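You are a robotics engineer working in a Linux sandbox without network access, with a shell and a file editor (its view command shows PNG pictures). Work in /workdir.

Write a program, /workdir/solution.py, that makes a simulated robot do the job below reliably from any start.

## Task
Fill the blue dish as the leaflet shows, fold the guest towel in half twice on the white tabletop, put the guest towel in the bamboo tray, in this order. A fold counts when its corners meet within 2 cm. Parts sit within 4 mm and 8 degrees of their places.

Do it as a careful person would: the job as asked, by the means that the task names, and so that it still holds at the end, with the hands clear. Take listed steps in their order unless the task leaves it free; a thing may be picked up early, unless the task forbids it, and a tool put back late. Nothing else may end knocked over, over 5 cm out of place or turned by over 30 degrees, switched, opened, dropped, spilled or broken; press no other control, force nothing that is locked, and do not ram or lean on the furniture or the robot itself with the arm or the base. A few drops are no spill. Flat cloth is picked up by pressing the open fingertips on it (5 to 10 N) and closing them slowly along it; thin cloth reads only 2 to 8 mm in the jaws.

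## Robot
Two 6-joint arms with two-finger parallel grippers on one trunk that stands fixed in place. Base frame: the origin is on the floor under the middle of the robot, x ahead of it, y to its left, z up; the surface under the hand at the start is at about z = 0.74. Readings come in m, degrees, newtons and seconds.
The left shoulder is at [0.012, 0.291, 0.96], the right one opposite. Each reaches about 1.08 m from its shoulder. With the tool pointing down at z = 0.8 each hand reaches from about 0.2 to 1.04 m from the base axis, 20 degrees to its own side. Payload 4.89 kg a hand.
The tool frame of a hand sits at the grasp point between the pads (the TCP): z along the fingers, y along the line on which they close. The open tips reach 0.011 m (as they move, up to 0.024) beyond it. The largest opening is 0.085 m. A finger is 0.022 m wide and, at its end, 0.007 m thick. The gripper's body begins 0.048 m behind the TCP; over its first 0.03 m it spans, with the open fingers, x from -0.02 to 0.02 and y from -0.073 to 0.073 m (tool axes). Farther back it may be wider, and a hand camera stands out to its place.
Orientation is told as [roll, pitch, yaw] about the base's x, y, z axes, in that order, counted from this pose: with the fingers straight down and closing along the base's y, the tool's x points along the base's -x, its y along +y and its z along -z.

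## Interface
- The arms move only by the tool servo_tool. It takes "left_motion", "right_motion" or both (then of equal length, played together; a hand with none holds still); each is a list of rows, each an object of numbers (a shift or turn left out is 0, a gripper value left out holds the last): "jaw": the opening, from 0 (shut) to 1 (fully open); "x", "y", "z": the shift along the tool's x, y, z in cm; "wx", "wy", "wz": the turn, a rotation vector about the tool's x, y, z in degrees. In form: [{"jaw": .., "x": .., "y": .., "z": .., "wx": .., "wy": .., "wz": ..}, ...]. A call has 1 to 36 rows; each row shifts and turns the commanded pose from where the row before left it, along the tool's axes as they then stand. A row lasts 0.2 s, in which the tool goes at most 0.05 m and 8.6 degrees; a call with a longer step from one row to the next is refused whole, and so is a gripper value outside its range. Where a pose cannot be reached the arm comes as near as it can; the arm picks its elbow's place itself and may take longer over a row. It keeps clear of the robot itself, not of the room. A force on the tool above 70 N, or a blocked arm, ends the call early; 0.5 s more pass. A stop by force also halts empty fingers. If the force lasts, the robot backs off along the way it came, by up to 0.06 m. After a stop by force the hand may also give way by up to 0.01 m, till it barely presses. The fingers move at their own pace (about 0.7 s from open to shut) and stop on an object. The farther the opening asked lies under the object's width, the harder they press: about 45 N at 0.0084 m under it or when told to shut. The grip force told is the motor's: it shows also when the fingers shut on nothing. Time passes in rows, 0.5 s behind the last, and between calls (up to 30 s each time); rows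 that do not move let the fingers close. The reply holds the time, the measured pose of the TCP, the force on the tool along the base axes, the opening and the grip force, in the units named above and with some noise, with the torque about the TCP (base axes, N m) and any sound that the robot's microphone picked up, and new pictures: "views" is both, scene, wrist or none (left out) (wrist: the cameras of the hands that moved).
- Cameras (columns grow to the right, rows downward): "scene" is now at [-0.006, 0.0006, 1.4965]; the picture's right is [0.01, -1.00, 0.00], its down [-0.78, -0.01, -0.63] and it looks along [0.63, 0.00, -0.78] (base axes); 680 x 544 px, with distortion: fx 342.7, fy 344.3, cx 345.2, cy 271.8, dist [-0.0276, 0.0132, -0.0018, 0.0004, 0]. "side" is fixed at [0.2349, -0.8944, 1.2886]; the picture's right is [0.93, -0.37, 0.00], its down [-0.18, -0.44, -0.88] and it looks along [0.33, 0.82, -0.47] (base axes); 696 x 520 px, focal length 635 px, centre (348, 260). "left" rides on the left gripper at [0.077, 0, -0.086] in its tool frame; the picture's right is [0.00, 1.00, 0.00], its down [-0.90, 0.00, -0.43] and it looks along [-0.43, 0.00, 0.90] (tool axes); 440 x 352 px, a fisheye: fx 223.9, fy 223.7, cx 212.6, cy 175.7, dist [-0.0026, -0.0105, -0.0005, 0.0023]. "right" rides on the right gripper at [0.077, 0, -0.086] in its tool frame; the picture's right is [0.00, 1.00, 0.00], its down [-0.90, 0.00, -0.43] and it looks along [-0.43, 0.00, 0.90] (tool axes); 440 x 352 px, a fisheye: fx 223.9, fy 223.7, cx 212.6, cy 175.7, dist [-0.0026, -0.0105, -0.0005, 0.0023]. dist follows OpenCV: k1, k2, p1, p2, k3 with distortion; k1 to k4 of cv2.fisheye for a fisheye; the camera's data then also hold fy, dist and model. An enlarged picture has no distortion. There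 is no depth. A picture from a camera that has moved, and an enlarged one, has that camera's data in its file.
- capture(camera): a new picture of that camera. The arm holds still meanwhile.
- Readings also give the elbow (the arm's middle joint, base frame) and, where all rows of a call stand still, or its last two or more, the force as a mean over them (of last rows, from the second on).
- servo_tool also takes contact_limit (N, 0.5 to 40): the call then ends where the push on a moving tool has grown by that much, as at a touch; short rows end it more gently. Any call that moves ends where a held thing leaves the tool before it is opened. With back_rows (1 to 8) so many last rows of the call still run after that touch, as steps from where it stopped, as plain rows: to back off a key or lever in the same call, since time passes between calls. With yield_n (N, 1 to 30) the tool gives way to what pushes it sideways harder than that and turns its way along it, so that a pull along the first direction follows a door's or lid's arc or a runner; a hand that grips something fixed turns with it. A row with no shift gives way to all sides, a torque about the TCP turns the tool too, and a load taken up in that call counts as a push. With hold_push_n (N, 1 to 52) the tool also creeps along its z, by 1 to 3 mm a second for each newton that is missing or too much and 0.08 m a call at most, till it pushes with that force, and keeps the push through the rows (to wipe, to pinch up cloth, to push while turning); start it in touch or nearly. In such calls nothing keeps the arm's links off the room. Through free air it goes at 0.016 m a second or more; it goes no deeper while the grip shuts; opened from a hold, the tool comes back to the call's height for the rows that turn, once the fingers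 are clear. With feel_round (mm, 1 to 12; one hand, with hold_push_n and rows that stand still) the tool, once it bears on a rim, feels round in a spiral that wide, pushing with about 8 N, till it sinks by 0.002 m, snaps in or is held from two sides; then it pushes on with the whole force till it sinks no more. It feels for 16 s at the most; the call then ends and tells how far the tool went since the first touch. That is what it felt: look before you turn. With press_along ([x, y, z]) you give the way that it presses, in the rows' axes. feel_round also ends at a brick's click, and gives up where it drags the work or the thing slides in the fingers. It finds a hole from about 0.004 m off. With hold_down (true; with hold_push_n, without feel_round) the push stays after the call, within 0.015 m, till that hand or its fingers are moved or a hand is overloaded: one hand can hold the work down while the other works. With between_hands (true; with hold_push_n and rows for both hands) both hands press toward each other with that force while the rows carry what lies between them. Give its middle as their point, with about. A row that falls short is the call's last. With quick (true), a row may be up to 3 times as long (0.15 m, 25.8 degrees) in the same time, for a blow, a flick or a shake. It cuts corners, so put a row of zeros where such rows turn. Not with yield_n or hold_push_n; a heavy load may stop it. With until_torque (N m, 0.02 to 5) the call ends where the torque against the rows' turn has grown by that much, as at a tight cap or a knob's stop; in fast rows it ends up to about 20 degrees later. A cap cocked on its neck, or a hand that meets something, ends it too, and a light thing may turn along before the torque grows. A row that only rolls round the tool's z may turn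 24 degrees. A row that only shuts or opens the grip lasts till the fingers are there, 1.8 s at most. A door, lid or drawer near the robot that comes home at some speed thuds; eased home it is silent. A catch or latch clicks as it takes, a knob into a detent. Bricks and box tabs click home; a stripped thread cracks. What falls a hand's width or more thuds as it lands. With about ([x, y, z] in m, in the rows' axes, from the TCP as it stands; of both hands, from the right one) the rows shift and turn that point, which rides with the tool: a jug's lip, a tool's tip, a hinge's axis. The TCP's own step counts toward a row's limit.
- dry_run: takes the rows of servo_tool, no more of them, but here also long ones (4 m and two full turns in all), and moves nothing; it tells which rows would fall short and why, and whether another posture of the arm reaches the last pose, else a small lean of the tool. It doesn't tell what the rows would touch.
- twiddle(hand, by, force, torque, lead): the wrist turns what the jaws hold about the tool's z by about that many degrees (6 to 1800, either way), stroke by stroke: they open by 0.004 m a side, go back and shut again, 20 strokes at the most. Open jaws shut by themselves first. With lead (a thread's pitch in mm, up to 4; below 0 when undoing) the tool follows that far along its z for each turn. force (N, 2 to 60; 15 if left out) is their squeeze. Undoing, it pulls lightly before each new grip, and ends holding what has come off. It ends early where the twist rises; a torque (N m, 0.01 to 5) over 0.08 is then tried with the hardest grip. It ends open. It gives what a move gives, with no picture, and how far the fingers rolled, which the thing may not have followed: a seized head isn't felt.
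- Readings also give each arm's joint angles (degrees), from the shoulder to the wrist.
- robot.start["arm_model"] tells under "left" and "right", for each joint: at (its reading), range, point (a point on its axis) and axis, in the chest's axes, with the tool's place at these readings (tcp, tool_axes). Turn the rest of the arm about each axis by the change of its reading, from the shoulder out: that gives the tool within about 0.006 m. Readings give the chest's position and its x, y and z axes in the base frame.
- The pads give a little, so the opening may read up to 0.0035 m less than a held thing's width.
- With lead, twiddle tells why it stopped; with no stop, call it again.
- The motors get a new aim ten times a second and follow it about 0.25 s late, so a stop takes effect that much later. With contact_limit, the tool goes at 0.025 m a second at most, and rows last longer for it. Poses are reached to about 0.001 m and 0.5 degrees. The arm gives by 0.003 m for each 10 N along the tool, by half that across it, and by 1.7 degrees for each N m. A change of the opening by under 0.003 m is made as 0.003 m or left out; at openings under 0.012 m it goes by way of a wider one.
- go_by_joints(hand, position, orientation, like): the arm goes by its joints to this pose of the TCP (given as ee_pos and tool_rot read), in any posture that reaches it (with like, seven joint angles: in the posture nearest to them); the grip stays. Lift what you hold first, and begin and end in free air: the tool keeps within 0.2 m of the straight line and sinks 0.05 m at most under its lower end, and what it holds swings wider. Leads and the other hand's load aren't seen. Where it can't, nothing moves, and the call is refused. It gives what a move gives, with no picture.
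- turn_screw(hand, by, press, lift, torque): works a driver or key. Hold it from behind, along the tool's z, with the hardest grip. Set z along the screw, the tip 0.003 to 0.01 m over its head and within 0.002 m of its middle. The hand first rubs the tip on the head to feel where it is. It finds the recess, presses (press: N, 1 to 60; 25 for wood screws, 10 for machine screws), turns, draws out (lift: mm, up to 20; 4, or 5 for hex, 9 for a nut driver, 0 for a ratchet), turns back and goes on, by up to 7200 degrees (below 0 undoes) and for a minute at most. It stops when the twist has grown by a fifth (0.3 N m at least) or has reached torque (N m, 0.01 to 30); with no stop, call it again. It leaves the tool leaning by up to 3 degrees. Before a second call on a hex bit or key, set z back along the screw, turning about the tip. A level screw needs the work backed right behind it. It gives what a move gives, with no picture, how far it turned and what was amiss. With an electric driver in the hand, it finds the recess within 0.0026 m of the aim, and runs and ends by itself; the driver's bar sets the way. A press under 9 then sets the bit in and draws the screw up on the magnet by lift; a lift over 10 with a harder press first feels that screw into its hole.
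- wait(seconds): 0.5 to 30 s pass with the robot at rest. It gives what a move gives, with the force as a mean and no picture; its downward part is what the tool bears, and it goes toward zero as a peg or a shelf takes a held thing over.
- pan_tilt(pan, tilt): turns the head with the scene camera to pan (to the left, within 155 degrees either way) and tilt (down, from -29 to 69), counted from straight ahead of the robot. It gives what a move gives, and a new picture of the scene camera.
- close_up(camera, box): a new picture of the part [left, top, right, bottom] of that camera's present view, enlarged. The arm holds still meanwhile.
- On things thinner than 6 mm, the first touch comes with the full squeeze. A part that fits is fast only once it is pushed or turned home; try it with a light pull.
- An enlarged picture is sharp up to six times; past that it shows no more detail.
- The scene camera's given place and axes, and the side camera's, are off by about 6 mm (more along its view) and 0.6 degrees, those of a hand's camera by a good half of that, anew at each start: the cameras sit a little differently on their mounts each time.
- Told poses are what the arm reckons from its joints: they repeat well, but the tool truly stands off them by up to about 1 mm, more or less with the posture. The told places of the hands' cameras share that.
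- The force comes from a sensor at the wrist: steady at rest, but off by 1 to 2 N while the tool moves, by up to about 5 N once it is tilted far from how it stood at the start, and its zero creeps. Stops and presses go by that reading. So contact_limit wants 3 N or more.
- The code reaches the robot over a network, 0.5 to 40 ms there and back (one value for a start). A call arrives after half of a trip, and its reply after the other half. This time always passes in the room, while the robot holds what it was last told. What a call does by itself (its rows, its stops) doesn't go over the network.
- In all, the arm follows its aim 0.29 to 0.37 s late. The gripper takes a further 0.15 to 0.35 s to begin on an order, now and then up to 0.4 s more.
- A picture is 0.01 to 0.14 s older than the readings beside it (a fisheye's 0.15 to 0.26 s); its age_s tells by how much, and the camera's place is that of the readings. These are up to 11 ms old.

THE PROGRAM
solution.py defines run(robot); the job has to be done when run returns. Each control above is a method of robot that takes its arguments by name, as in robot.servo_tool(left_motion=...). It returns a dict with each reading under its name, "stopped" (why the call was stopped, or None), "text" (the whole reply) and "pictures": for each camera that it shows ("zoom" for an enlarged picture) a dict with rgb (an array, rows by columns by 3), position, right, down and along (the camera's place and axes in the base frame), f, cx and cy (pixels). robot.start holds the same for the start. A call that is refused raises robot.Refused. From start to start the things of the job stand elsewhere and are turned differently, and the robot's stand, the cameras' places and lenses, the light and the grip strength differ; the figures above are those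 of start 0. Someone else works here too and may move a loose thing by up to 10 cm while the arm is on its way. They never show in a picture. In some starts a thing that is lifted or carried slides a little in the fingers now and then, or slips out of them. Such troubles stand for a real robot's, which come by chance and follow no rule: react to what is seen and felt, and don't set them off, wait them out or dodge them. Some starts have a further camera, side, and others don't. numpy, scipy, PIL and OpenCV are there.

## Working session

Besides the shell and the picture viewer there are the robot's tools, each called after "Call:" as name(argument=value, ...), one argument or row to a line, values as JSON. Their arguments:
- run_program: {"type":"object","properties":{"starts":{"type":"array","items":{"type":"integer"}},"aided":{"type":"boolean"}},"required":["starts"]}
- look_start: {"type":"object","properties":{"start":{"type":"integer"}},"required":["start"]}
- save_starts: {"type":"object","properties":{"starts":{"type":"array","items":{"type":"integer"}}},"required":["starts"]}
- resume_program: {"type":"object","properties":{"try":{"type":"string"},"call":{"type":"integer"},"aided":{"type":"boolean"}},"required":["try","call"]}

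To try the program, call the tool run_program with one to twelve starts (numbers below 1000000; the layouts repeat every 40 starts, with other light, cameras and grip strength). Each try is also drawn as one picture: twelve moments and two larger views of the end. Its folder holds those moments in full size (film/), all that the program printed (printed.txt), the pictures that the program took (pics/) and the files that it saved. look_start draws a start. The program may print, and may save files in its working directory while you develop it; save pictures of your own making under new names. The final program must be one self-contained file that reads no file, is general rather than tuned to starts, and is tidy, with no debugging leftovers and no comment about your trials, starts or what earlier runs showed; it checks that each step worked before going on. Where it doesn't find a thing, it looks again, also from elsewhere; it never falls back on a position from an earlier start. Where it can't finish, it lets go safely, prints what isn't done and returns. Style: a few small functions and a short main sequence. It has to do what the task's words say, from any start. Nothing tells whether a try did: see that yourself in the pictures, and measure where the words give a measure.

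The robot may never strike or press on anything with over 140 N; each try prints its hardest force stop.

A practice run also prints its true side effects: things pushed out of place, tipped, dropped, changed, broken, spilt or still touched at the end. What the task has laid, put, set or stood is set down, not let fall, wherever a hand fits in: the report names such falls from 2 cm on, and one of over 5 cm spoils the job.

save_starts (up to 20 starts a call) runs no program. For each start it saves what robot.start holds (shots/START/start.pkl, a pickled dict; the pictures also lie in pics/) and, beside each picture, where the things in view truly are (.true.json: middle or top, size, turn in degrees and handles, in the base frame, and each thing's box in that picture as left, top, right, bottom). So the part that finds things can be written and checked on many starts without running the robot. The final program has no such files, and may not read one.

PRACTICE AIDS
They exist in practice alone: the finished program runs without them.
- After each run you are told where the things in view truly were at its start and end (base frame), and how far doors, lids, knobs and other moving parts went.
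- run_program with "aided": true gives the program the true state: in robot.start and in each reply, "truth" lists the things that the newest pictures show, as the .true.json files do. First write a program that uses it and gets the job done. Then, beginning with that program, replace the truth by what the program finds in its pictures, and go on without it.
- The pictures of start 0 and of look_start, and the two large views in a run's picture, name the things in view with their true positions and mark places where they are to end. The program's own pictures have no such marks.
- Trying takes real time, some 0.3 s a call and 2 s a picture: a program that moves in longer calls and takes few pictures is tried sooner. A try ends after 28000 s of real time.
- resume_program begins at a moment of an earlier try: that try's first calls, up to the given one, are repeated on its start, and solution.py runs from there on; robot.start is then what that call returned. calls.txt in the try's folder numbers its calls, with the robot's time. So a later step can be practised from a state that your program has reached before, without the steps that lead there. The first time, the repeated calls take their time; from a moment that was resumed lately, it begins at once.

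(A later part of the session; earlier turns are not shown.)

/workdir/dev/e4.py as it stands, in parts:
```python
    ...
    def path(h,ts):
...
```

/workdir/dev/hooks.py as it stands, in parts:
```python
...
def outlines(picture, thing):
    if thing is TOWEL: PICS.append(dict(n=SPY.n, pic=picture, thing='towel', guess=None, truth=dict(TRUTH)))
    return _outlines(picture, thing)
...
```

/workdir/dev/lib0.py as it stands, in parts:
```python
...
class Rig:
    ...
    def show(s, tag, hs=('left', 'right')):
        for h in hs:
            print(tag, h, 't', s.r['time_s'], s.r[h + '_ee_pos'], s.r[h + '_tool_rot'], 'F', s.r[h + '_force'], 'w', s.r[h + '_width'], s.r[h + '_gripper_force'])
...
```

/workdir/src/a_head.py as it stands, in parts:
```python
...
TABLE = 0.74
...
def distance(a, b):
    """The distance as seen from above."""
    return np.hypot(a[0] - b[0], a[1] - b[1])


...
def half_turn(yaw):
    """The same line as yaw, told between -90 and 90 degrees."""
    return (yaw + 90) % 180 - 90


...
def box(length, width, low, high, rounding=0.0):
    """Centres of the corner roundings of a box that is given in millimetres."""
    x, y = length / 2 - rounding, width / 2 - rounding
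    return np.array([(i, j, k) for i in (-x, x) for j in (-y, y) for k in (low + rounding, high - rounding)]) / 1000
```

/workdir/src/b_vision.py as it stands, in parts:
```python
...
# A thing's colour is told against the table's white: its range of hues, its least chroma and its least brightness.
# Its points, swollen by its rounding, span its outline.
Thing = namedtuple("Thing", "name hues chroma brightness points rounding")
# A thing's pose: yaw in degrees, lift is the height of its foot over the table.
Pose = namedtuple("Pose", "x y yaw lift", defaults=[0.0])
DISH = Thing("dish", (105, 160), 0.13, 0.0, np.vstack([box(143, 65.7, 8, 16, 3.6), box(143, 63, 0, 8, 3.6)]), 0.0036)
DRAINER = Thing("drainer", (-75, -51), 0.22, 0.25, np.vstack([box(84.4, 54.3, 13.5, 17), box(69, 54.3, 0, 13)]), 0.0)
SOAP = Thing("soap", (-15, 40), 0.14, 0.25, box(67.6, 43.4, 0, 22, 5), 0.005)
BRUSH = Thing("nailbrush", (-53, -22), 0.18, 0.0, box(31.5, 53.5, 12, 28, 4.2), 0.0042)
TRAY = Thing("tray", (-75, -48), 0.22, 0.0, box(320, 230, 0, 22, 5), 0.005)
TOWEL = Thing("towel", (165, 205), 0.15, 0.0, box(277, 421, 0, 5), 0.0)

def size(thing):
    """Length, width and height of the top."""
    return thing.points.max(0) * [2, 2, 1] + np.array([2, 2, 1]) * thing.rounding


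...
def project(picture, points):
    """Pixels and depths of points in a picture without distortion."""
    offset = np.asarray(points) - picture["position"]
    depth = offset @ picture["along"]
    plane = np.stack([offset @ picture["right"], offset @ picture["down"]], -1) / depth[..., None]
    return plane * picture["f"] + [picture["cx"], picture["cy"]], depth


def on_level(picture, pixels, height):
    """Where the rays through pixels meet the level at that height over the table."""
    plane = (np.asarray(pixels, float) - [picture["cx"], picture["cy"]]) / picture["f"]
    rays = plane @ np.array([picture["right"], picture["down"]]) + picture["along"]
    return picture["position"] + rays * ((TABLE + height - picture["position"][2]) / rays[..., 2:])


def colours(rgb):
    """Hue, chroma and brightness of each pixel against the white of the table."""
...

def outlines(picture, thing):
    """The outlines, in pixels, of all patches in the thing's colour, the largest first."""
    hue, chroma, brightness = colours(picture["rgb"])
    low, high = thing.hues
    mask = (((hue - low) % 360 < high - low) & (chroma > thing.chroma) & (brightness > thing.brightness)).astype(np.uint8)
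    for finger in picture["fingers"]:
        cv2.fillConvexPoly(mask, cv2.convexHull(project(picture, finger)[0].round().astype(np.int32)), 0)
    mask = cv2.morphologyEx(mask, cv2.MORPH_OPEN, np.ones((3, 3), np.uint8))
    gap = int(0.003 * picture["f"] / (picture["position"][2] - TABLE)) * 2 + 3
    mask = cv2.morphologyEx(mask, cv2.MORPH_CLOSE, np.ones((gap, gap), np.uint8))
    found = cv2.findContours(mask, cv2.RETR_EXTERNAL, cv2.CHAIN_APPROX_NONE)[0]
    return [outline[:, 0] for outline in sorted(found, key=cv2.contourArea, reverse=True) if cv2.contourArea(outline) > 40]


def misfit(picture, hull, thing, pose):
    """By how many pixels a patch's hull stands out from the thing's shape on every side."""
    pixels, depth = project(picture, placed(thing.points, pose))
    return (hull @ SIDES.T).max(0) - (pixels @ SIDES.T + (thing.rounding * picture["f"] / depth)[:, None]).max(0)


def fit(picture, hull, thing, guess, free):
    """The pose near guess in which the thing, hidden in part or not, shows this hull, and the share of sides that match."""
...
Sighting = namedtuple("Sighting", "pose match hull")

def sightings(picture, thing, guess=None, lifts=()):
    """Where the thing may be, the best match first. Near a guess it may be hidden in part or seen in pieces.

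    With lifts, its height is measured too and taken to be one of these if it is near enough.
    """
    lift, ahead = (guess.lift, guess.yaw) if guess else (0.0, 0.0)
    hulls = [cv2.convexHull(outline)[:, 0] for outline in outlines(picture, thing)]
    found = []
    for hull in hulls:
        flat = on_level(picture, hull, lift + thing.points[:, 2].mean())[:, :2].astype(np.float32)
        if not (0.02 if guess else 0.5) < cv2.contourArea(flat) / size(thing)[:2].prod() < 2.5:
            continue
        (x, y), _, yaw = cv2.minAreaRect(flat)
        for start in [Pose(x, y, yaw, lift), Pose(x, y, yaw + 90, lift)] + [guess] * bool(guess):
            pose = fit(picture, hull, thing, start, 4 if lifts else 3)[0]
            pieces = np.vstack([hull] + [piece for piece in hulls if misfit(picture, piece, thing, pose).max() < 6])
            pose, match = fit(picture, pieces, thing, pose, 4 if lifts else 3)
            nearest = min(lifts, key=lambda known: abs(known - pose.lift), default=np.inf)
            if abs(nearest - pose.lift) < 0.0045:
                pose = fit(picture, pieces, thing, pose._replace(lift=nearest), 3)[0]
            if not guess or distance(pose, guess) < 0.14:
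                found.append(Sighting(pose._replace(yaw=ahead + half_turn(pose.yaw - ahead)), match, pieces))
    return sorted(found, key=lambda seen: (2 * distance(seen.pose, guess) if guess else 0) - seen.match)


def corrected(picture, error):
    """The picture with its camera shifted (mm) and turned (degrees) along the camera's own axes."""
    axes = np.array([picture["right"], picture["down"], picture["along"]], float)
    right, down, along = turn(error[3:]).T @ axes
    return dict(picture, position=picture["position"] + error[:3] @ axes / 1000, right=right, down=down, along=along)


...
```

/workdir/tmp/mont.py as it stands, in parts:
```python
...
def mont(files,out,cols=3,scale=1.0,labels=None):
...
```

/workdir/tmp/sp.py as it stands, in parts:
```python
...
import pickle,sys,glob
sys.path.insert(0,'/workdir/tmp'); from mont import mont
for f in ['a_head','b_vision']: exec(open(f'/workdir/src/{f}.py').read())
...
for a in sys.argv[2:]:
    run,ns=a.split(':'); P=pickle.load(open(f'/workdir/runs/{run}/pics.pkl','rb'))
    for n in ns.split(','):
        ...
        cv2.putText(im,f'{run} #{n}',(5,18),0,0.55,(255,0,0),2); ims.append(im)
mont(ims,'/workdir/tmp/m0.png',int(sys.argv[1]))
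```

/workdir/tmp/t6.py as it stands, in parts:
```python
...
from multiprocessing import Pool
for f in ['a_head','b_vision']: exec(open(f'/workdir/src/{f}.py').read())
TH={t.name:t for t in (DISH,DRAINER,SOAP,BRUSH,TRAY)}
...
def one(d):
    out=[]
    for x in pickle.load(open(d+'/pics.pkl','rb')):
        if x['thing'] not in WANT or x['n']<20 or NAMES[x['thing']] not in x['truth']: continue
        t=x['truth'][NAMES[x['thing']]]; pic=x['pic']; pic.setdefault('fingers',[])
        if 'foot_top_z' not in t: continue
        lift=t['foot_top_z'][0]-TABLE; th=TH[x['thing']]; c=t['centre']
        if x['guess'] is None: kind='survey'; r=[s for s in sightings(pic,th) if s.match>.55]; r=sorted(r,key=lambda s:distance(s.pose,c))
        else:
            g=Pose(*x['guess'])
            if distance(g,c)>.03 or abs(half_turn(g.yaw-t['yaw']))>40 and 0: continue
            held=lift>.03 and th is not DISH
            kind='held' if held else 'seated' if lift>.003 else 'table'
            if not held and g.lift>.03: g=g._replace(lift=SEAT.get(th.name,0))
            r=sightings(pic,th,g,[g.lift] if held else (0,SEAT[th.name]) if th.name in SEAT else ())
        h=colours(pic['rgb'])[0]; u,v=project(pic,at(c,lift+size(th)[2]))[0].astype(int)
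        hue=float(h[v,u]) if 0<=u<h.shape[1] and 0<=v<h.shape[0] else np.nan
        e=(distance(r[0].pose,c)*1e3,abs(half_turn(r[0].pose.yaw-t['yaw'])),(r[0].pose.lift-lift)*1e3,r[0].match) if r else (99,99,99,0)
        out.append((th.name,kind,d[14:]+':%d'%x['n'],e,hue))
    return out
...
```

```bash
cd /workdir; python3 - <<'E'
def sub(f,a,b):
    s=open(f).read(); assert a in s,(f,a); open(f,'w').write(s.replace(a,b))
f='src/b_vision.py'
sub(f,'''# Its points, swollen by its rounding, span its outline.
Thing = namedtuple("Thing", "name hues chroma brightness points rounding")''','''# Its points, swollen by its rounding, span its outline. Streaks of its colour narrower than thinnest are not part of it.
Thing = namedtuple("Thing", "name hues chroma brightness points rounding thinnest", defaults=[0.0, 0.0])''')
sub(f,'box(69, 54.3, 0, 13)]), 0.0)','box(69, 54.3, 0, 13)]))')
sub(f,'0, 22, 5), 0.005)\nBRUSH','0, 22, 5), 0.005, 0.008)\nBRUSH')
sub(f,'(-53, -22), 0.18, 0.0, box(31.5, 53.5, 12, 28, 4.2), 0.0042)','(-51.5, -22), 0.18, 0.0, box(31.5, 53.5, 12, 28, 4.2), 0.0042, 0.009)')
sub(f,'box(277, 421, 0, 5), 0.0)','box(277, 421, 0, 5))')
sub(f,'''    mask = cv2.morphologyEx(mask, cv2.MORPH_OPEN, np.ones((3, 3), np.uint8))
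    gap = int(0.003 * picture["f"] / (picture["position"][2] - TABLE)) * 2 + 3
    mask = cv2.morphologyEx(mask, cv2.MORPH_CLOSE, np.ones((gap, gap), np.uint8))
''','''    scale = picture["f"] / (picture["position"][2] - TABLE)
    streak, gap = (int(width / 2 * scale) * 2 + 3 for width in (thing.thinnest, 0.0 if thing.thinnest else 0.006))
    mask = cv2.morphologyEx(mask, cv2.MORPH_OPEN, cv2.getStructuringElement(cv2.MORPH_ELLIPSE, (streak, streak)) if thing.thinnest else np.ones((3, 3), np.uint8))
    mask = cv2.morphologyEx(mask, cv2.MORPH_CLOSE, np.ones((gap, gap), np.uint8))
''')
E
export OMP_NUM_THREADS=1 OPENBLAS_NUM_THREADS=1; time python3 tmp/t6.py nailbrush,soap 009 010 016 | cut -c1-330
```

```text
('nailbrush', 'held') 58 med [1.05 0.77 1.   0.89] hue [-48. -47. -43. -36. -28.] bad 2 [('009_start5:96', [9.5, 26.0, 17.0, 0.7]), ('016_start15:126', [1.7, 39.9, -6.9, 0.7])]
('nailbrush', 'seated') 59 med [1.99 0.53 5.   0.87] hue [-46. -46. -40. -35. -33.] bad 30 [('010_start16:99', [2.8, 0.5, -5.0, 0.9]), ('010_start16:101', [2.2, 0.2, -5.0, 0.9]), ('016_start8:107', [2.8, 2.0, 9.2, 0.6]), ('016_start8:116', [3.5, 0.5, 10.2, 0.6])]
('nailbrush', 'survey') 44 med [8.67 8.03 0.   0.85] hue [-65. -46. -40. -34.  92.] bad 34 ['009_start0:96', '009_start5:76', '009_start5:107', '009_start5:110', '009_start5:119']
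('nailbrush', 'table') 50 med [0.82 0.24 0.   0.89] hue [-45. -44. -42. -39. -36.] bad 2 [('016_start14:107', [2.8, 0.6, -8.4, 0.6]), ('016_start14:109', [4.2, 0.6, -9.7, 0.6])]
('soap', 'held') 24 med [0.77 0.43 0.66 0.94] hue [ 0.  6. 12. 17. 23.] bad 1 [('009_start7:62', [5.0, 1.3, 15.0, 0.6])]
('soap', 'seated') 38 med [0.71 0.4  0.   0.97] hue [11. 11. 14. 16. 17.] bad 0 []
('soap', 'survey') 45 med [18.61  5.14  0.    0.87] hue [10. 17. 21. 24. 24.] bad 36 ['009_start9:54', '009_start9:142', '009_start9:145', '009_start0:62', '009_start0:89']
('soap', 'table') 52 med [1.   0.18 0.   0.96] hue [10. 10. 15. 18. 20.] bad 5 [('009_start12:50', [9.4, 0.9, -13.0, 0.6]), ('009_start12:52', [5.6, 2.3, -10.4, 0.7]), ('009_start12:54', [5.5, 2.4, -9.4, 0.7]), ('016_start12:48', [12.4, 2.3, -15.4, 0.6])]
real	0m24.188s
user	0m44.646s
sys	0m0.778s
```

```bash
cd /workdir; cat > tmp/mk.py <<'E'
"""mk.py run:n ... : picture, raw colour mask and outlines"""
import pickle,sys
sys.path.insert(0,'/workdir/tmp'); from mont import mont
for f in ['a_head','b_vision']: exec(open(f'/workdir/src/{f}.py').read())
TH={t.name:t for t in (DISH,DRAINER,SOAP,BRUSH,TRAY,TOWEL)}
ims=[]
for a in sys.argv[1:]:
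    run,n=a.split(':'); x=[x for x in pickle.load(open(f'/workdir/runs/{run}/pics.pkl','rb')) if str(x['n'])==n][0]
    th=TH[x['thing']]; x['pic'].setdefault('fingers',[]); hue,chroma,br=colours(x['pic']['rgb']); low,high=th.hues
    m=((hue-low)%360<high-low)&(chroma>th.chroma)&(br>th.brightness)
    im=np.ascontiguousarray(x['pic']['rgb'][...,::-1]).copy(); im[m]=im[m]*0.5+np.array([0,110,0])
    for o in outlines(x['pic'],th): im[o[:,1],o[:,0]]=(0,255,255)
    im=cv2.resize(im,(330,330)); cv2.putText(im,a,(5,18),0,0.55,(255,0,0),2); ims.append(im)
mont(ims,'/workdir/tmp/m0.png',4)
E
python3 tmp/mk.py 016_start14:107 016_start12:48 010_start16:99 016_start8:107 016_start15:126 009_start5:96 009_start7:62 016_start8:105
```

```text
(no output)
```

View /workdir/tmp/m0.png

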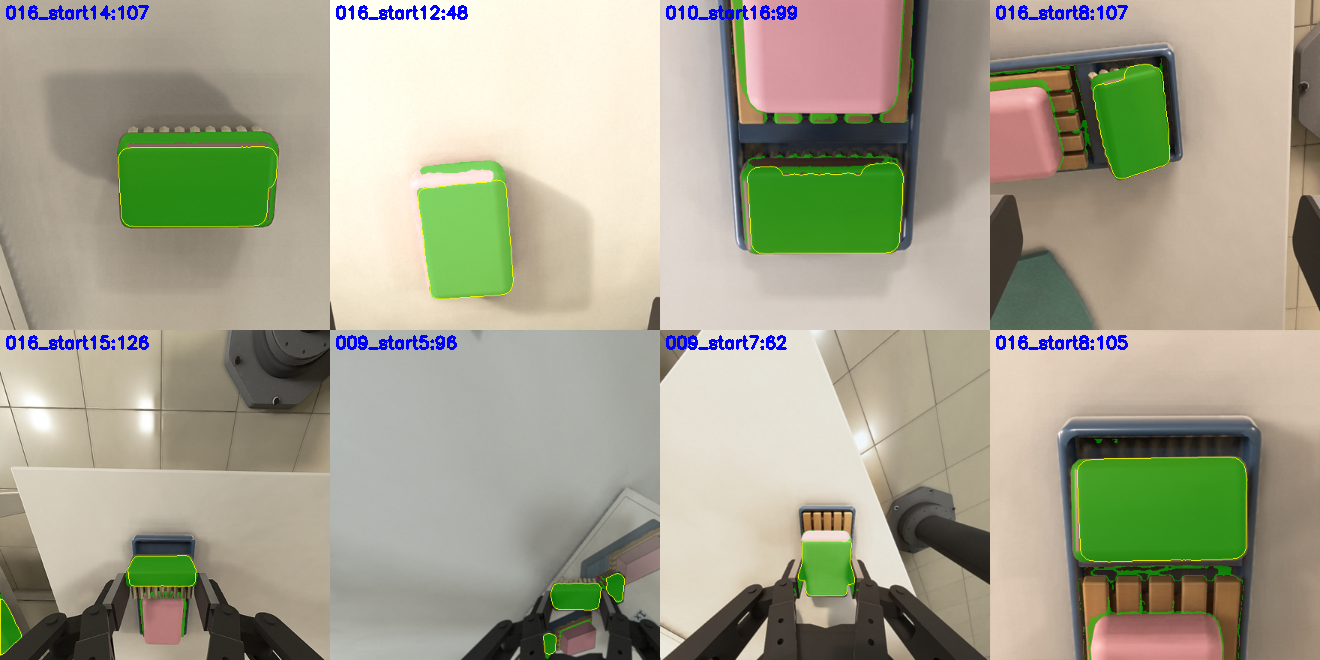

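```bash
cd /workdir; python3 - <<'E'
def sub(f,a,b):
    s=open(f).read(); assert a in s,(f,a); open(f,'w').write(s.replace(a,b))
f='src/b_vision.py'
sub(f,'''# Its points, swollen by its rounding, span its outline. Streaks of its colour narrower than thinnest are not part of it.
Thing = namedtuple("Thing", "name hues chroma brightness points rounding thinnest", defaults=[0.0, 0.0])''','''# Its points, swollen by its rounding, span its outline.
Thing = namedtuple("Thing", "name hues chroma brightness points rounding", defaults=[0.0])''')
sub(f,', 0.005, 0.008)',', 0.005)'); sub(f,', 0.0042, 0.009)',', 0.0042)')
s=open(f).read()
a=s.index('def outlines'); b=s.index('def misfit(')
s=s[:a]+'''def outlines(picture, thing, streak=0.0):
    """The outlines, in pixels, of all patches in the thing's colour that are wider than streak, the largest first."""
    hue, chroma, brightness = colours(picture["rgb"])
    low, high = thing.hues
    mask = (((hue - low) % 360 < high - low) & (chroma > thing.chroma) & (brightness > thing.brightness)).astype(np.uint8)
    for finger in picture["fingers"]:
        cv2.fillConvexPoly(mask, cv2.convexHull(project(picture, finger)[0].round().astype(np.int32)), 0)
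    scale = picture["f"] / (picture["position"][2] - TABLE)
    thin, gap = (int(width / 2 * scale) * 2 + 3 for width in (streak, 0.006))
    mask = cv2.morphologyEx(mask, cv2.MORPH_OPEN, cv2.getStructuringElement(cv2.MORPH_ELLIPSE, (thin, thin)))
    mask = cv2.morphologyEx(mask, cv2.MORPH_CLOSE, np.ones((gap, gap), np.uint8))
    found = cv2.findContours(mask, cv2.RETR_EXTERNAL, cv2.CHAIN_APPROX_NONE)[0]
    return [outline[:, 0] for outline in sorted(found, key=cv2.contourArea, reverse=True) if cv2.contourArea(outline) > 40]


'''+s[b:]
a=s.index('def sightings'); b=s.index('def corrected')
s=s[:a]+'''def sighting(picture, hull, hulls, thing, start, free):
    """The thing fitted to a hull and to the other pieces of it that show."""
    pose = fit(picture, hull, thing, start, free)[0]
    pieces = np.vstack([hull] + [piece for piece in hulls if misfit(picture, piece, thing, pose).max() < 6])
    return Sighting(*fit(picture, pieces, thing, pose, free), pieces)


def sightings(picture, thing, guess=None, lifts=()):
    """Where the thing may be, the likeliest first. Near a guess it may be hidden in part or seen in pieces.

    With lifts, it may stand at one of these heights instead of the guess's or, less likely, at any other.
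    """
    lift, ahead = (guess.lift, guess.yaw) if guess else (0.0, 0.0)
    hulls = [cv2.convexHull(outline)[:, 0] for streak in (0, 0.002, 0.007) for outline in outlines(picture, thing, streak)]
    found = []
    for hull in hulls:
        flat = on_level(picture, hull, lift + thing.points[:, 2].mean())[:, :2].astype(np.float32)
        if not (0.02 if guess else 0.5) < cv2.contourArea(flat) / size(thing)[:2].prod() < 2.5:
            continue
        (x, y), _, yaw = cv2.minAreaRect(flat)
        starts = [Pose(x, y, yaw, lift), Pose(x, y, yaw + 90, lift)] + [guess] * bool(guess)
        plain = [sighting(picture, hull, hulls, thing, start, 3) for start in starts]
        best = max(plain, key=lambda seen: seen.match).pose
        found += [(seen, 0.0) for seen in plain]
        found += [(sighting(picture, hull, hulls, thing, best._replace(lift=other), 3), 0.08) for other in lifts if other != lift]
        found += [(sighting(picture, hull, hulls, thing, best, 4), 0.2)] if lifts else []
    found.sort(key=lambda pair: pair[1] - pair[0].match + (2 * distance(pair[0].pose, guess) if guess else 0))
    return [seen._replace(pose=seen.pose._replace(yaw=ahead + half_turn(seen.pose.yaw - ahead))) for seen, _ in found
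            if not guess or distance(seen.pose, guess) < 0.14]


'''+s[b:]
open(f,'w').write(s)
E
export OMP_NUM_THREADS=1 OPENBLAS_NUM_THREADS=1; time python3 tmp/t6.py nailbrush,soap,drainer,dish 009 010 016 | grep -v survey | cut -c1-330
```

```text
('dish', 'table') 303 med [1.09 0.42 0.   0.96] hue [-65. -62.  11.  17. 140.] bad 5 [('009_start7:62', [3.1, 0.5, 0.0, 0.5]), ('010_start2:135', [3.2, 0.4, 0.0, 0.4]), ('016_start8:90', [3.1, 0.4, 0.0, 0.6]), ('016_start15:74', [3.1, 0.4, 0.0, 0.6])]
('drainer', 'held') 24 med [1.2  0.55 0.93 0.94] hue [-63. -63. -61. -59. -57.] bad 0 []
('drainer', 'seated') 31 med [1.23 0.33 0.   0.92] hue [-64. -63. -61. -60. -59.] bad 0 []
('drainer', 'table') 58 med [0.94 0.32 0.   0.96] hue [-64. -64. -61. -60. -58.] bad 0 []
('nailbrush', 'held') 58 med [1.14 0.56 1.   0.92] hue [-48. -47. -43. -36. -28.] bad 10 [('009_start0:190', [3.5, 0.9, 5.0, 0.7]), ('009_start5:96', [95.1, 87.2, 17.0, 0.6]), ('016_start13:90', [3.1, 0.3, 7.6, 0.8]), ('016_start13:92', [3.5, 1.3, 7.9, 0.8])]
('nailbrush', 'seated') 59 med [1.87 0.41 1.   0.87] hue [-46. -46. -40. -35. -33.] bad 20 [('016_start10:116', [4.8, 0.3, 9.2, 0.9]), ('016_start10:127', [4.8, 0.1, 10.4, 0.9]), ('016_start13:107', [4.2, 0.2, 9.7, 0.9]), ('016_start13:112', [7.8, 1.7, 18.9, 0.6])]
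('nailbrush', 'table') 50 med [0.83 0.36 0.   0.95] hue [-45. -44. -42. -39. -36.] bad 1 [('009_start12:140', [3.0, 0.4, 3.5, 0.8])]
('soap', 'held') 24 med [0.87 0.44 0.66 0.9 ] hue [ 0.  6. 12. 17. 23.] bad 1 [('009_start7:62', [3.3, 0.7, 1.0, 0.6])]
('soap', 'seated') 38 med [0.61 0.38 0.   0.95] hue [11. 11. 14. 16. 17.] bad 0 []
('soap', 'table') 52 med [0.91 0.18 0.   0.96] hue [10. 10. 15. 18. 20.] bad 0 []
real	1m56.246s
user	3m29.944s
sys	0m0.946s
```

```bash
cd /workdir; sed -i "s/out.append((th.name,kind,/kind+=' tilted'*(t.get('tilt',0)>3)\n        out.append((th.name,kind,/; s/bad\[:4\]/bad[:8]/" tmp/t6.py; export OMP_NUM_THREADS=1 OPENBLAS_NUM_THREADS=1; python3 tmp/t6.py nailbrush 009 010 016 | grep -v survey | cut -c1-520;  python3 tmp/mk.py 016_start10:116 016_start13:107 016_start13:90 009_start0:190
```

```text
('nailbrush', 'held') 46 med [1.04 0.48 0.6  0.93] hue [-48. -47. -44. -35. -28.] bad 1 [('009_start0:190', [3.5, 0.9, 5.0, 0.7])]
('nailbrush', 'held tilted') 12 med [3.28 0.65 7.44 0.8 ] hue [-45. -44. -40. -37. -36.] bad 9 [('009_start5:96', [95.1, 87.2, 17.0, 0.6]), ('016_start13:90', [3.1, 0.3, 7.6, 0.8]), ('016_start13:92', [3.5, 1.3, 7.9, 0.8]), ('016_start13:97', [2.7, 0.7, 7.8, 0.8]), ('016_start15:104', [3.6, 0.6, 6.8, 0.9]), ('016_start15:106', [3.7, 0.2, 7.2, 0.9]), ('016_start15:126', [1.4, 40.2, -5.5, 0.7]), ('016_start17:84', [3.6, 1.2, 8.4, 0.8])]
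('nailbrush', 'seated') 29 med [0.97 0.28 0.   0.9 ] hue [-45. -44. -41. -39. -38.] bad 0 []
('nailbrush', 'seated tilted') 30 med [2.9  0.99 5.   0.63] hue [-46. -46. -38. -33. -33.] bad 20 [('016_start10:116', [4.8, 0.3, 9.2, 0.9]), ('016_start10:127', [4.8, 0.1, 10.4, 0.9]), ('016_start13:107', [4.2, 0.2, 9.7, 0.9]), ('016_start13:112', [7.8, 1.7, 18.9, 0.6]), ('016_start13:114', [4.4, 0.1, 10.0, 0.9]), ('016_start13:119', [8.0, 1.8, 18.5, 0.6]), ('016_start13:121', [4.4, 0.2, 10.4, 0.9]), ('016_start15:116', [1.4, 1.5, -0.0, 0.5])]
('nailbrush', 'table') 50 med [0.83 0.36 0.   0.95] hue [-45. -44. -42. -39. -36.] bad 1 [('009_start12:140', [3.0, 0.4, 3.5, 0.8])]
```

View /workdir/tmp/m0.png

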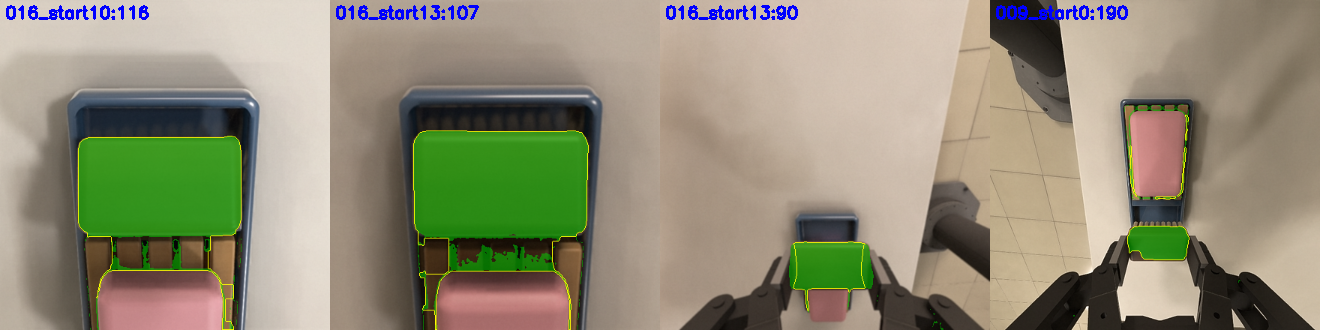

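```bash
cd /workdir; wc -l src/*.py dev/*.py; cat src/a_head.py src/b_vision.py
```

```text
   55 src/a_head.py
  145 src/b_vision.py
  154 src/c_rig.py
   68 src/d_find.py
  107 src/e_dish.py
  228 src/f_towel.py
   18 src/g_main.py
   30 dev/e1.py
   39 dev/e2.py
   53 dev/e3.py
   63 dev/e4.py
   30 dev/e5.py
   15 dev/e6.py
   98 dev/hooks.py
   80 dev/lib0.py
    9 dev/m_dish.py
   22 dev/m_towel.py
   13 dev/vis0.py
 1227 total
"""Fill the soap dish, fold the guest towel twice and lay it in the bamboo tray."""
from collections import namedtuple
from contextlib import contextmanager, suppress

import cv2
import numpy as np
from scipy.optimize import least_squares
from scipy.spatial.transform import Rotation

TABLE = 0.74
UP = np.array([0.0, 0.0, 1.0])


class Failed(Exception):
    """A step could not be done."""


# ---------------------------------------------------------------- geometry

def unit(v):
    return np.asarray(v, float) / np.linalg.norm(v)


def distance(a, b):
    """The distance as seen from above."""
    return np.hypot(a[0] - b[0], a[1] - b[1])


def heading(v):
    return np.degrees(np.arctan2(v[1], v[0]))


def direction(yaw):
    return np.array([np.cos(np.radians(yaw)), np.sin(np.radians(yaw)), 0.0])


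def turn(rotation_vector):
    return Rotation.from_rotvec(rotation_vector, degrees=True).as_matrix()


def half_turn(yaw):
    """The same line as yaw, told between -90 and 90 degrees."""
    return (yaw + 90) % 180 - 90


def at(point, height):
    """The point at that height over the table."""
    return np.array([point[0], point[1], TABLE + height])


def box(length, width, low, high, rounding=0.0):
    """Centres of the corner roundings of a box that is given in millimetres."""
    x, y = length / 2 - rounding, width / 2 - rounding
    return np.array([(i, j, k) for i in (-x, x) for j in (-y, y) for k in (low + rounding, high - rounding)]) / 1000


# ---------------------------------------------------------------- things

# A thing's colour is told against the table's white: its range of hues, its least chroma and its least brightness.
# Its points, swollen by its rounding, span its outline.
Thing = namedtuple("Thing", "name hues chroma brightness points rounding", defaults=[0.0])
# A thing's pose: yaw in degrees, lift is the height of its foot over the table.
Pose = namedtuple("Pose", "x y yaw lift", defaults=[0.0])

DISH = Thing("dish", (105, 160), 0.13, 0.0, np.vstack([box(143, 65.7, 8, 16, 3.6), box(143, 63, 0, 8, 3.6)]), 0.0036)
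DRAINER = Thing("drainer", (-75, -51), 0.22, 0.25, np.vstack([box(84.4, 54.3, 13.5, 17), box(69, 54.3, 0, 13)]))
SOAP = Thing("soap", (-15, 40), 0.14, 0.25, box(67.6, 43.4, 0, 22, 5), 0.005)
BRUSH = Thing("nailbrush", (-51.5, -22), 0.18, 0.0, box(31.5, 53.5, 12, 28, 4.2), 0.0042)
TRAY = Thing("tray", (-75, -48), 0.22, 0.0, box(320, 230, 0, 22, 5), 0.005)
TOWEL = Thing("towel", (165, 205), 0.15, 0.0, box(277, 421, 0, 5))


def size(thing):
    """Length, width and height of the top."""
    return thing.points.max(0) * [2, 2, 1] + np.array([2, 2, 1]) * thing.rounding


def placed(points, pose):
    return np.asarray(points) @ turn(UP * pose.yaw).T + at(pose, pose.lift)


# ---------------------------------------------------------------- pictures

SIDES = np.array([direction(yaw)[:2] for yaw in range(0, 360, 6)])


def project(picture, points):
    """Pixels and depths of points in a picture without distortion."""
    offset = np.asarray(points) - picture["position"]
    depth = offset @ picture["along"]
    plane = np.stack([offset @ picture["right"], offset @ picture["down"]], -1) / depth[..., None]
    return plane * picture["f"] + [picture["cx"], picture["cy"]], depth


def on_level(picture, pixels, height):
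    """Where the rays through pixels meet the level at that height over the table."""
    plane = (np.asarray(pixels, float) - [picture["cx"], picture["cy"]]) / picture["f"]
    rays = plane @ np.array([picture["right"], picture["down"]]) + picture["along"]
    return picture["position"] + rays * ((TABLE + height - picture["position"][2]) / rays[..., 2:])


def colours(rgb):
    """Hue, chroma and brightness of each pixel against the white of the table."""
    logs = np.log(cv2.GaussianBlur(rgb.astype(np.float32), (0, 0), 1.2) + 4)
    pale = (np.abs(logs[..., [0, 2]] - logs[..., [1]] - [0.04, -0.08]) < [0.13, 0.17]).all(-1)
    whites = logs[pale] if pale.any() else logs.reshape(-1, 3)
    whites = whites[whites[:, 1] >= np.median(whites[:, 1])]
    red, blue = (logs[..., k] - logs[..., 1] - np.median(whites[:, k] - whites[:, 1]) for k in (0, 2))
    return np.degrees(np.arctan2(blue, red)), np.hypot(red, blue), np.exp(logs.max(-1) - np.median(whites[:, 1]))


def outlines(picture, thing, streak=0.0):
    """The outlines, in pixels, of all patches in the thing's colour that are wider than streak, the largest first."""
    hue, chroma, brightness = colours(picture["rgb"])
    low, high = thing.hues
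    mask = (((hue - low) % 360 < high - low) & (chroma > thing.chroma) & (brightness > thing.brightness)).astype(np.uint8)
    for finger in picture["fingers"]:
        cv2.fillConvexPoly(mask, cv2.convexHull(project(picture, finger)[0].round().astype(np.int32)), 0)
    scale = picture["f"] / (picture["position"][2] - TABLE)
    thin, gap = (int(width / 2 * scale) * 2 + 3 for width in (streak, 0.006))
    mask = cv2.morphologyEx(mask, cv2.MORPH_OPEN, cv2.getStructuringElement(cv2.MORPH_ELLIPSE, (thin, thin)))
    mask = cv2.morphologyEx(mask, cv2.MORPH_CLOSE, np.ones((gap, gap), np.uint8))
    found = cv2.findContours(mask, cv2.RETR_EXTERNAL, cv2.CHAIN_APPROX_NONE)[0]
    return [outline[:, 0] for outline in sorted(found, key=cv2.contourArea, reverse=True) if cv2.contourArea(outline) > 40]


def misfit(picture, hull, thing, pose):
    """By how many pixels a patch's hull stands out from the thing's shape on every side."""
    pixels, depth = project(picture, placed(thing.points, pose))
    return (hull @ SIDES.T).max(0) - (pixels @ SIDES.T + (thing.rounding * picture["f"] / depth)[:, None]).max(0)


def fit(picture, hull, thing, guess, free):
    """The pose near guess in which the thing, hidden in part or not, shows this hull, and the share of sides that match."""
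    def misfits(values):
        gaps = misfit(picture, hull, thing, Pose(*values, *guess[free:]))
        return np.where(gaps > 0, gaps, -2 * np.log1p(np.abs(gaps) / 2))
    result = least_squares(misfits, guess[:free], x_scale=[0.001, 0.001, 1, 0.001][:free], max_nfev=40)
    result = least_squares(misfits, result.x, x_scale=[0.001, 0.001, 1, 0.001][:free], max_nfev=40, loss="cauchy", f_scale=1.5)
    return Pose(*result.x, *guess[free:]), np.exp(-(result.fun / 2.5) ** 2).mean()


Sighting = namedtuple("Sighting", "pose match hull")


def sighting(picture, hull, hulls, thing, start, free):
    """The thing fitted to a hull and to the other pieces of it that show."""
    pose = fit(picture, hull, thing, start, free)[0]
    pieces = np.vstack([hull] + [piece for piece in hulls if misfit(picture, piece, thing, pose).max() < 6])
    return Sighting(*fit(picture, pieces, thing, pose, free), pieces)


def sightings(picture, thing, guess=None, lifts=()):
    """Where the thing may be, the likeliest first. Near a guess it may be hidden in part or seen in pieces.

    With lifts, it may stand at one of these heights instead of the guess's or, less likely, at any other.
    """
    lift, ahead = (guess.lift, guess.yaw) if guess else (0.0, 0.0)
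    hulls = [cv2.convexHull(outline)[:, 0] for streak in (0, 0.002, 0.007) for outline in outlines(picture, thing, streak)]
    found = []
    for hull in hulls:
        flat = on_level(picture, hull, lift + thing.points[:, 2].mean())[:, :2].astype(np.float32)
        if not (0.02 if guess else 0.5) < cv2.contourArea(flat) / size(thing)[:2].prod() < 2.5:
            continue
        (x, y), _, yaw = cv2.minAreaRect(flat)
        starts = [Pose(x, y, yaw, lift), Pose(x, y, yaw + 90, lift)] + [guess] * bool(guess)
        plain = [sighting(picture, hull, hulls, thing, start, 3) for start in starts]
        best = max(plain, key=lambda seen: seen.match).pose
        found += [(seen, 0.0) for seen in plain]
        found += [(sighting(picture, hull, hulls, thing, best._replace(lift=other), 3), 0.08) for other in lifts if other != lift]
        found += [(sighting(picture, hull, hulls, thing, best, 4), 0.2)] if lifts else []
    found.sort(key=lambda pair: pair[1] - pair[0].match + (2 * distance(pair[0].pose, guess) if guess else 0))
    return [seen._replace(pose=seen.pose._replace(yaw=ahead + half_turn(seen.pose.yaw - ahead))) for seen, _ in found
            if not guess or distance(seen.pose, guess) < 0.14]


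def corrected(picture, error):
    """The picture with its camera shifted (mm) and turned (degrees) along the camera's own axes."""
    axes = np.array([picture["right"], picture["down"], picture["along"]], float)
    right, down, along = turn(error[3:]).T @ axes
    return dict(picture, position=picture["position"] + error[:3] @ axes / 1000, right=right, down=down, along=along)


def mount_error(views, thing, pose):
    """The camera's error on its mount that makes all (picture, hull) views of a thing agree, and the misfit left."""
    def misfits(values):
        gaps = [misfit(corrected(picture, values[3:]), hull, thing, Pose(*values[:3])) for picture, hull in views]
        return np.concatenate([*gaps, values[3:] / [2, 2, 3, 0.15, 0.15, 0.15]])
    result = least_squares(misfits, [*pose[:3]] + [0] * 6, x_scale=[0.001, 0.001] + [1] * 7, loss="soft_l1", f_scale=1.5)
    return result.x[3:], np.abs(result.fun[:-6]).mean()


def divider_side(picture, dish):
    """Above 0 if the dish's divider lies ahead of its middle, below 0 if behind."""
    along, across = np.meshgrid(np.arange(-40, 40.1, 0.5), np.arange(-18, 18.1, 1.0))
    pixels = project(picture, placed(np.stack([along, across, 0 * along + 14], -1) / 1000, dish))[0]
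    grey = cv2.remap(picture["rgb"].mean(-1).astype(np.float32), pixels.astype(np.float32), None, cv2.INTER_LINEAR)
    edges = np.abs(np.diff(np.log(np.median(grey, 0) + 4)))
    return edges[-56:].sum() - edges[:56].sum()
```

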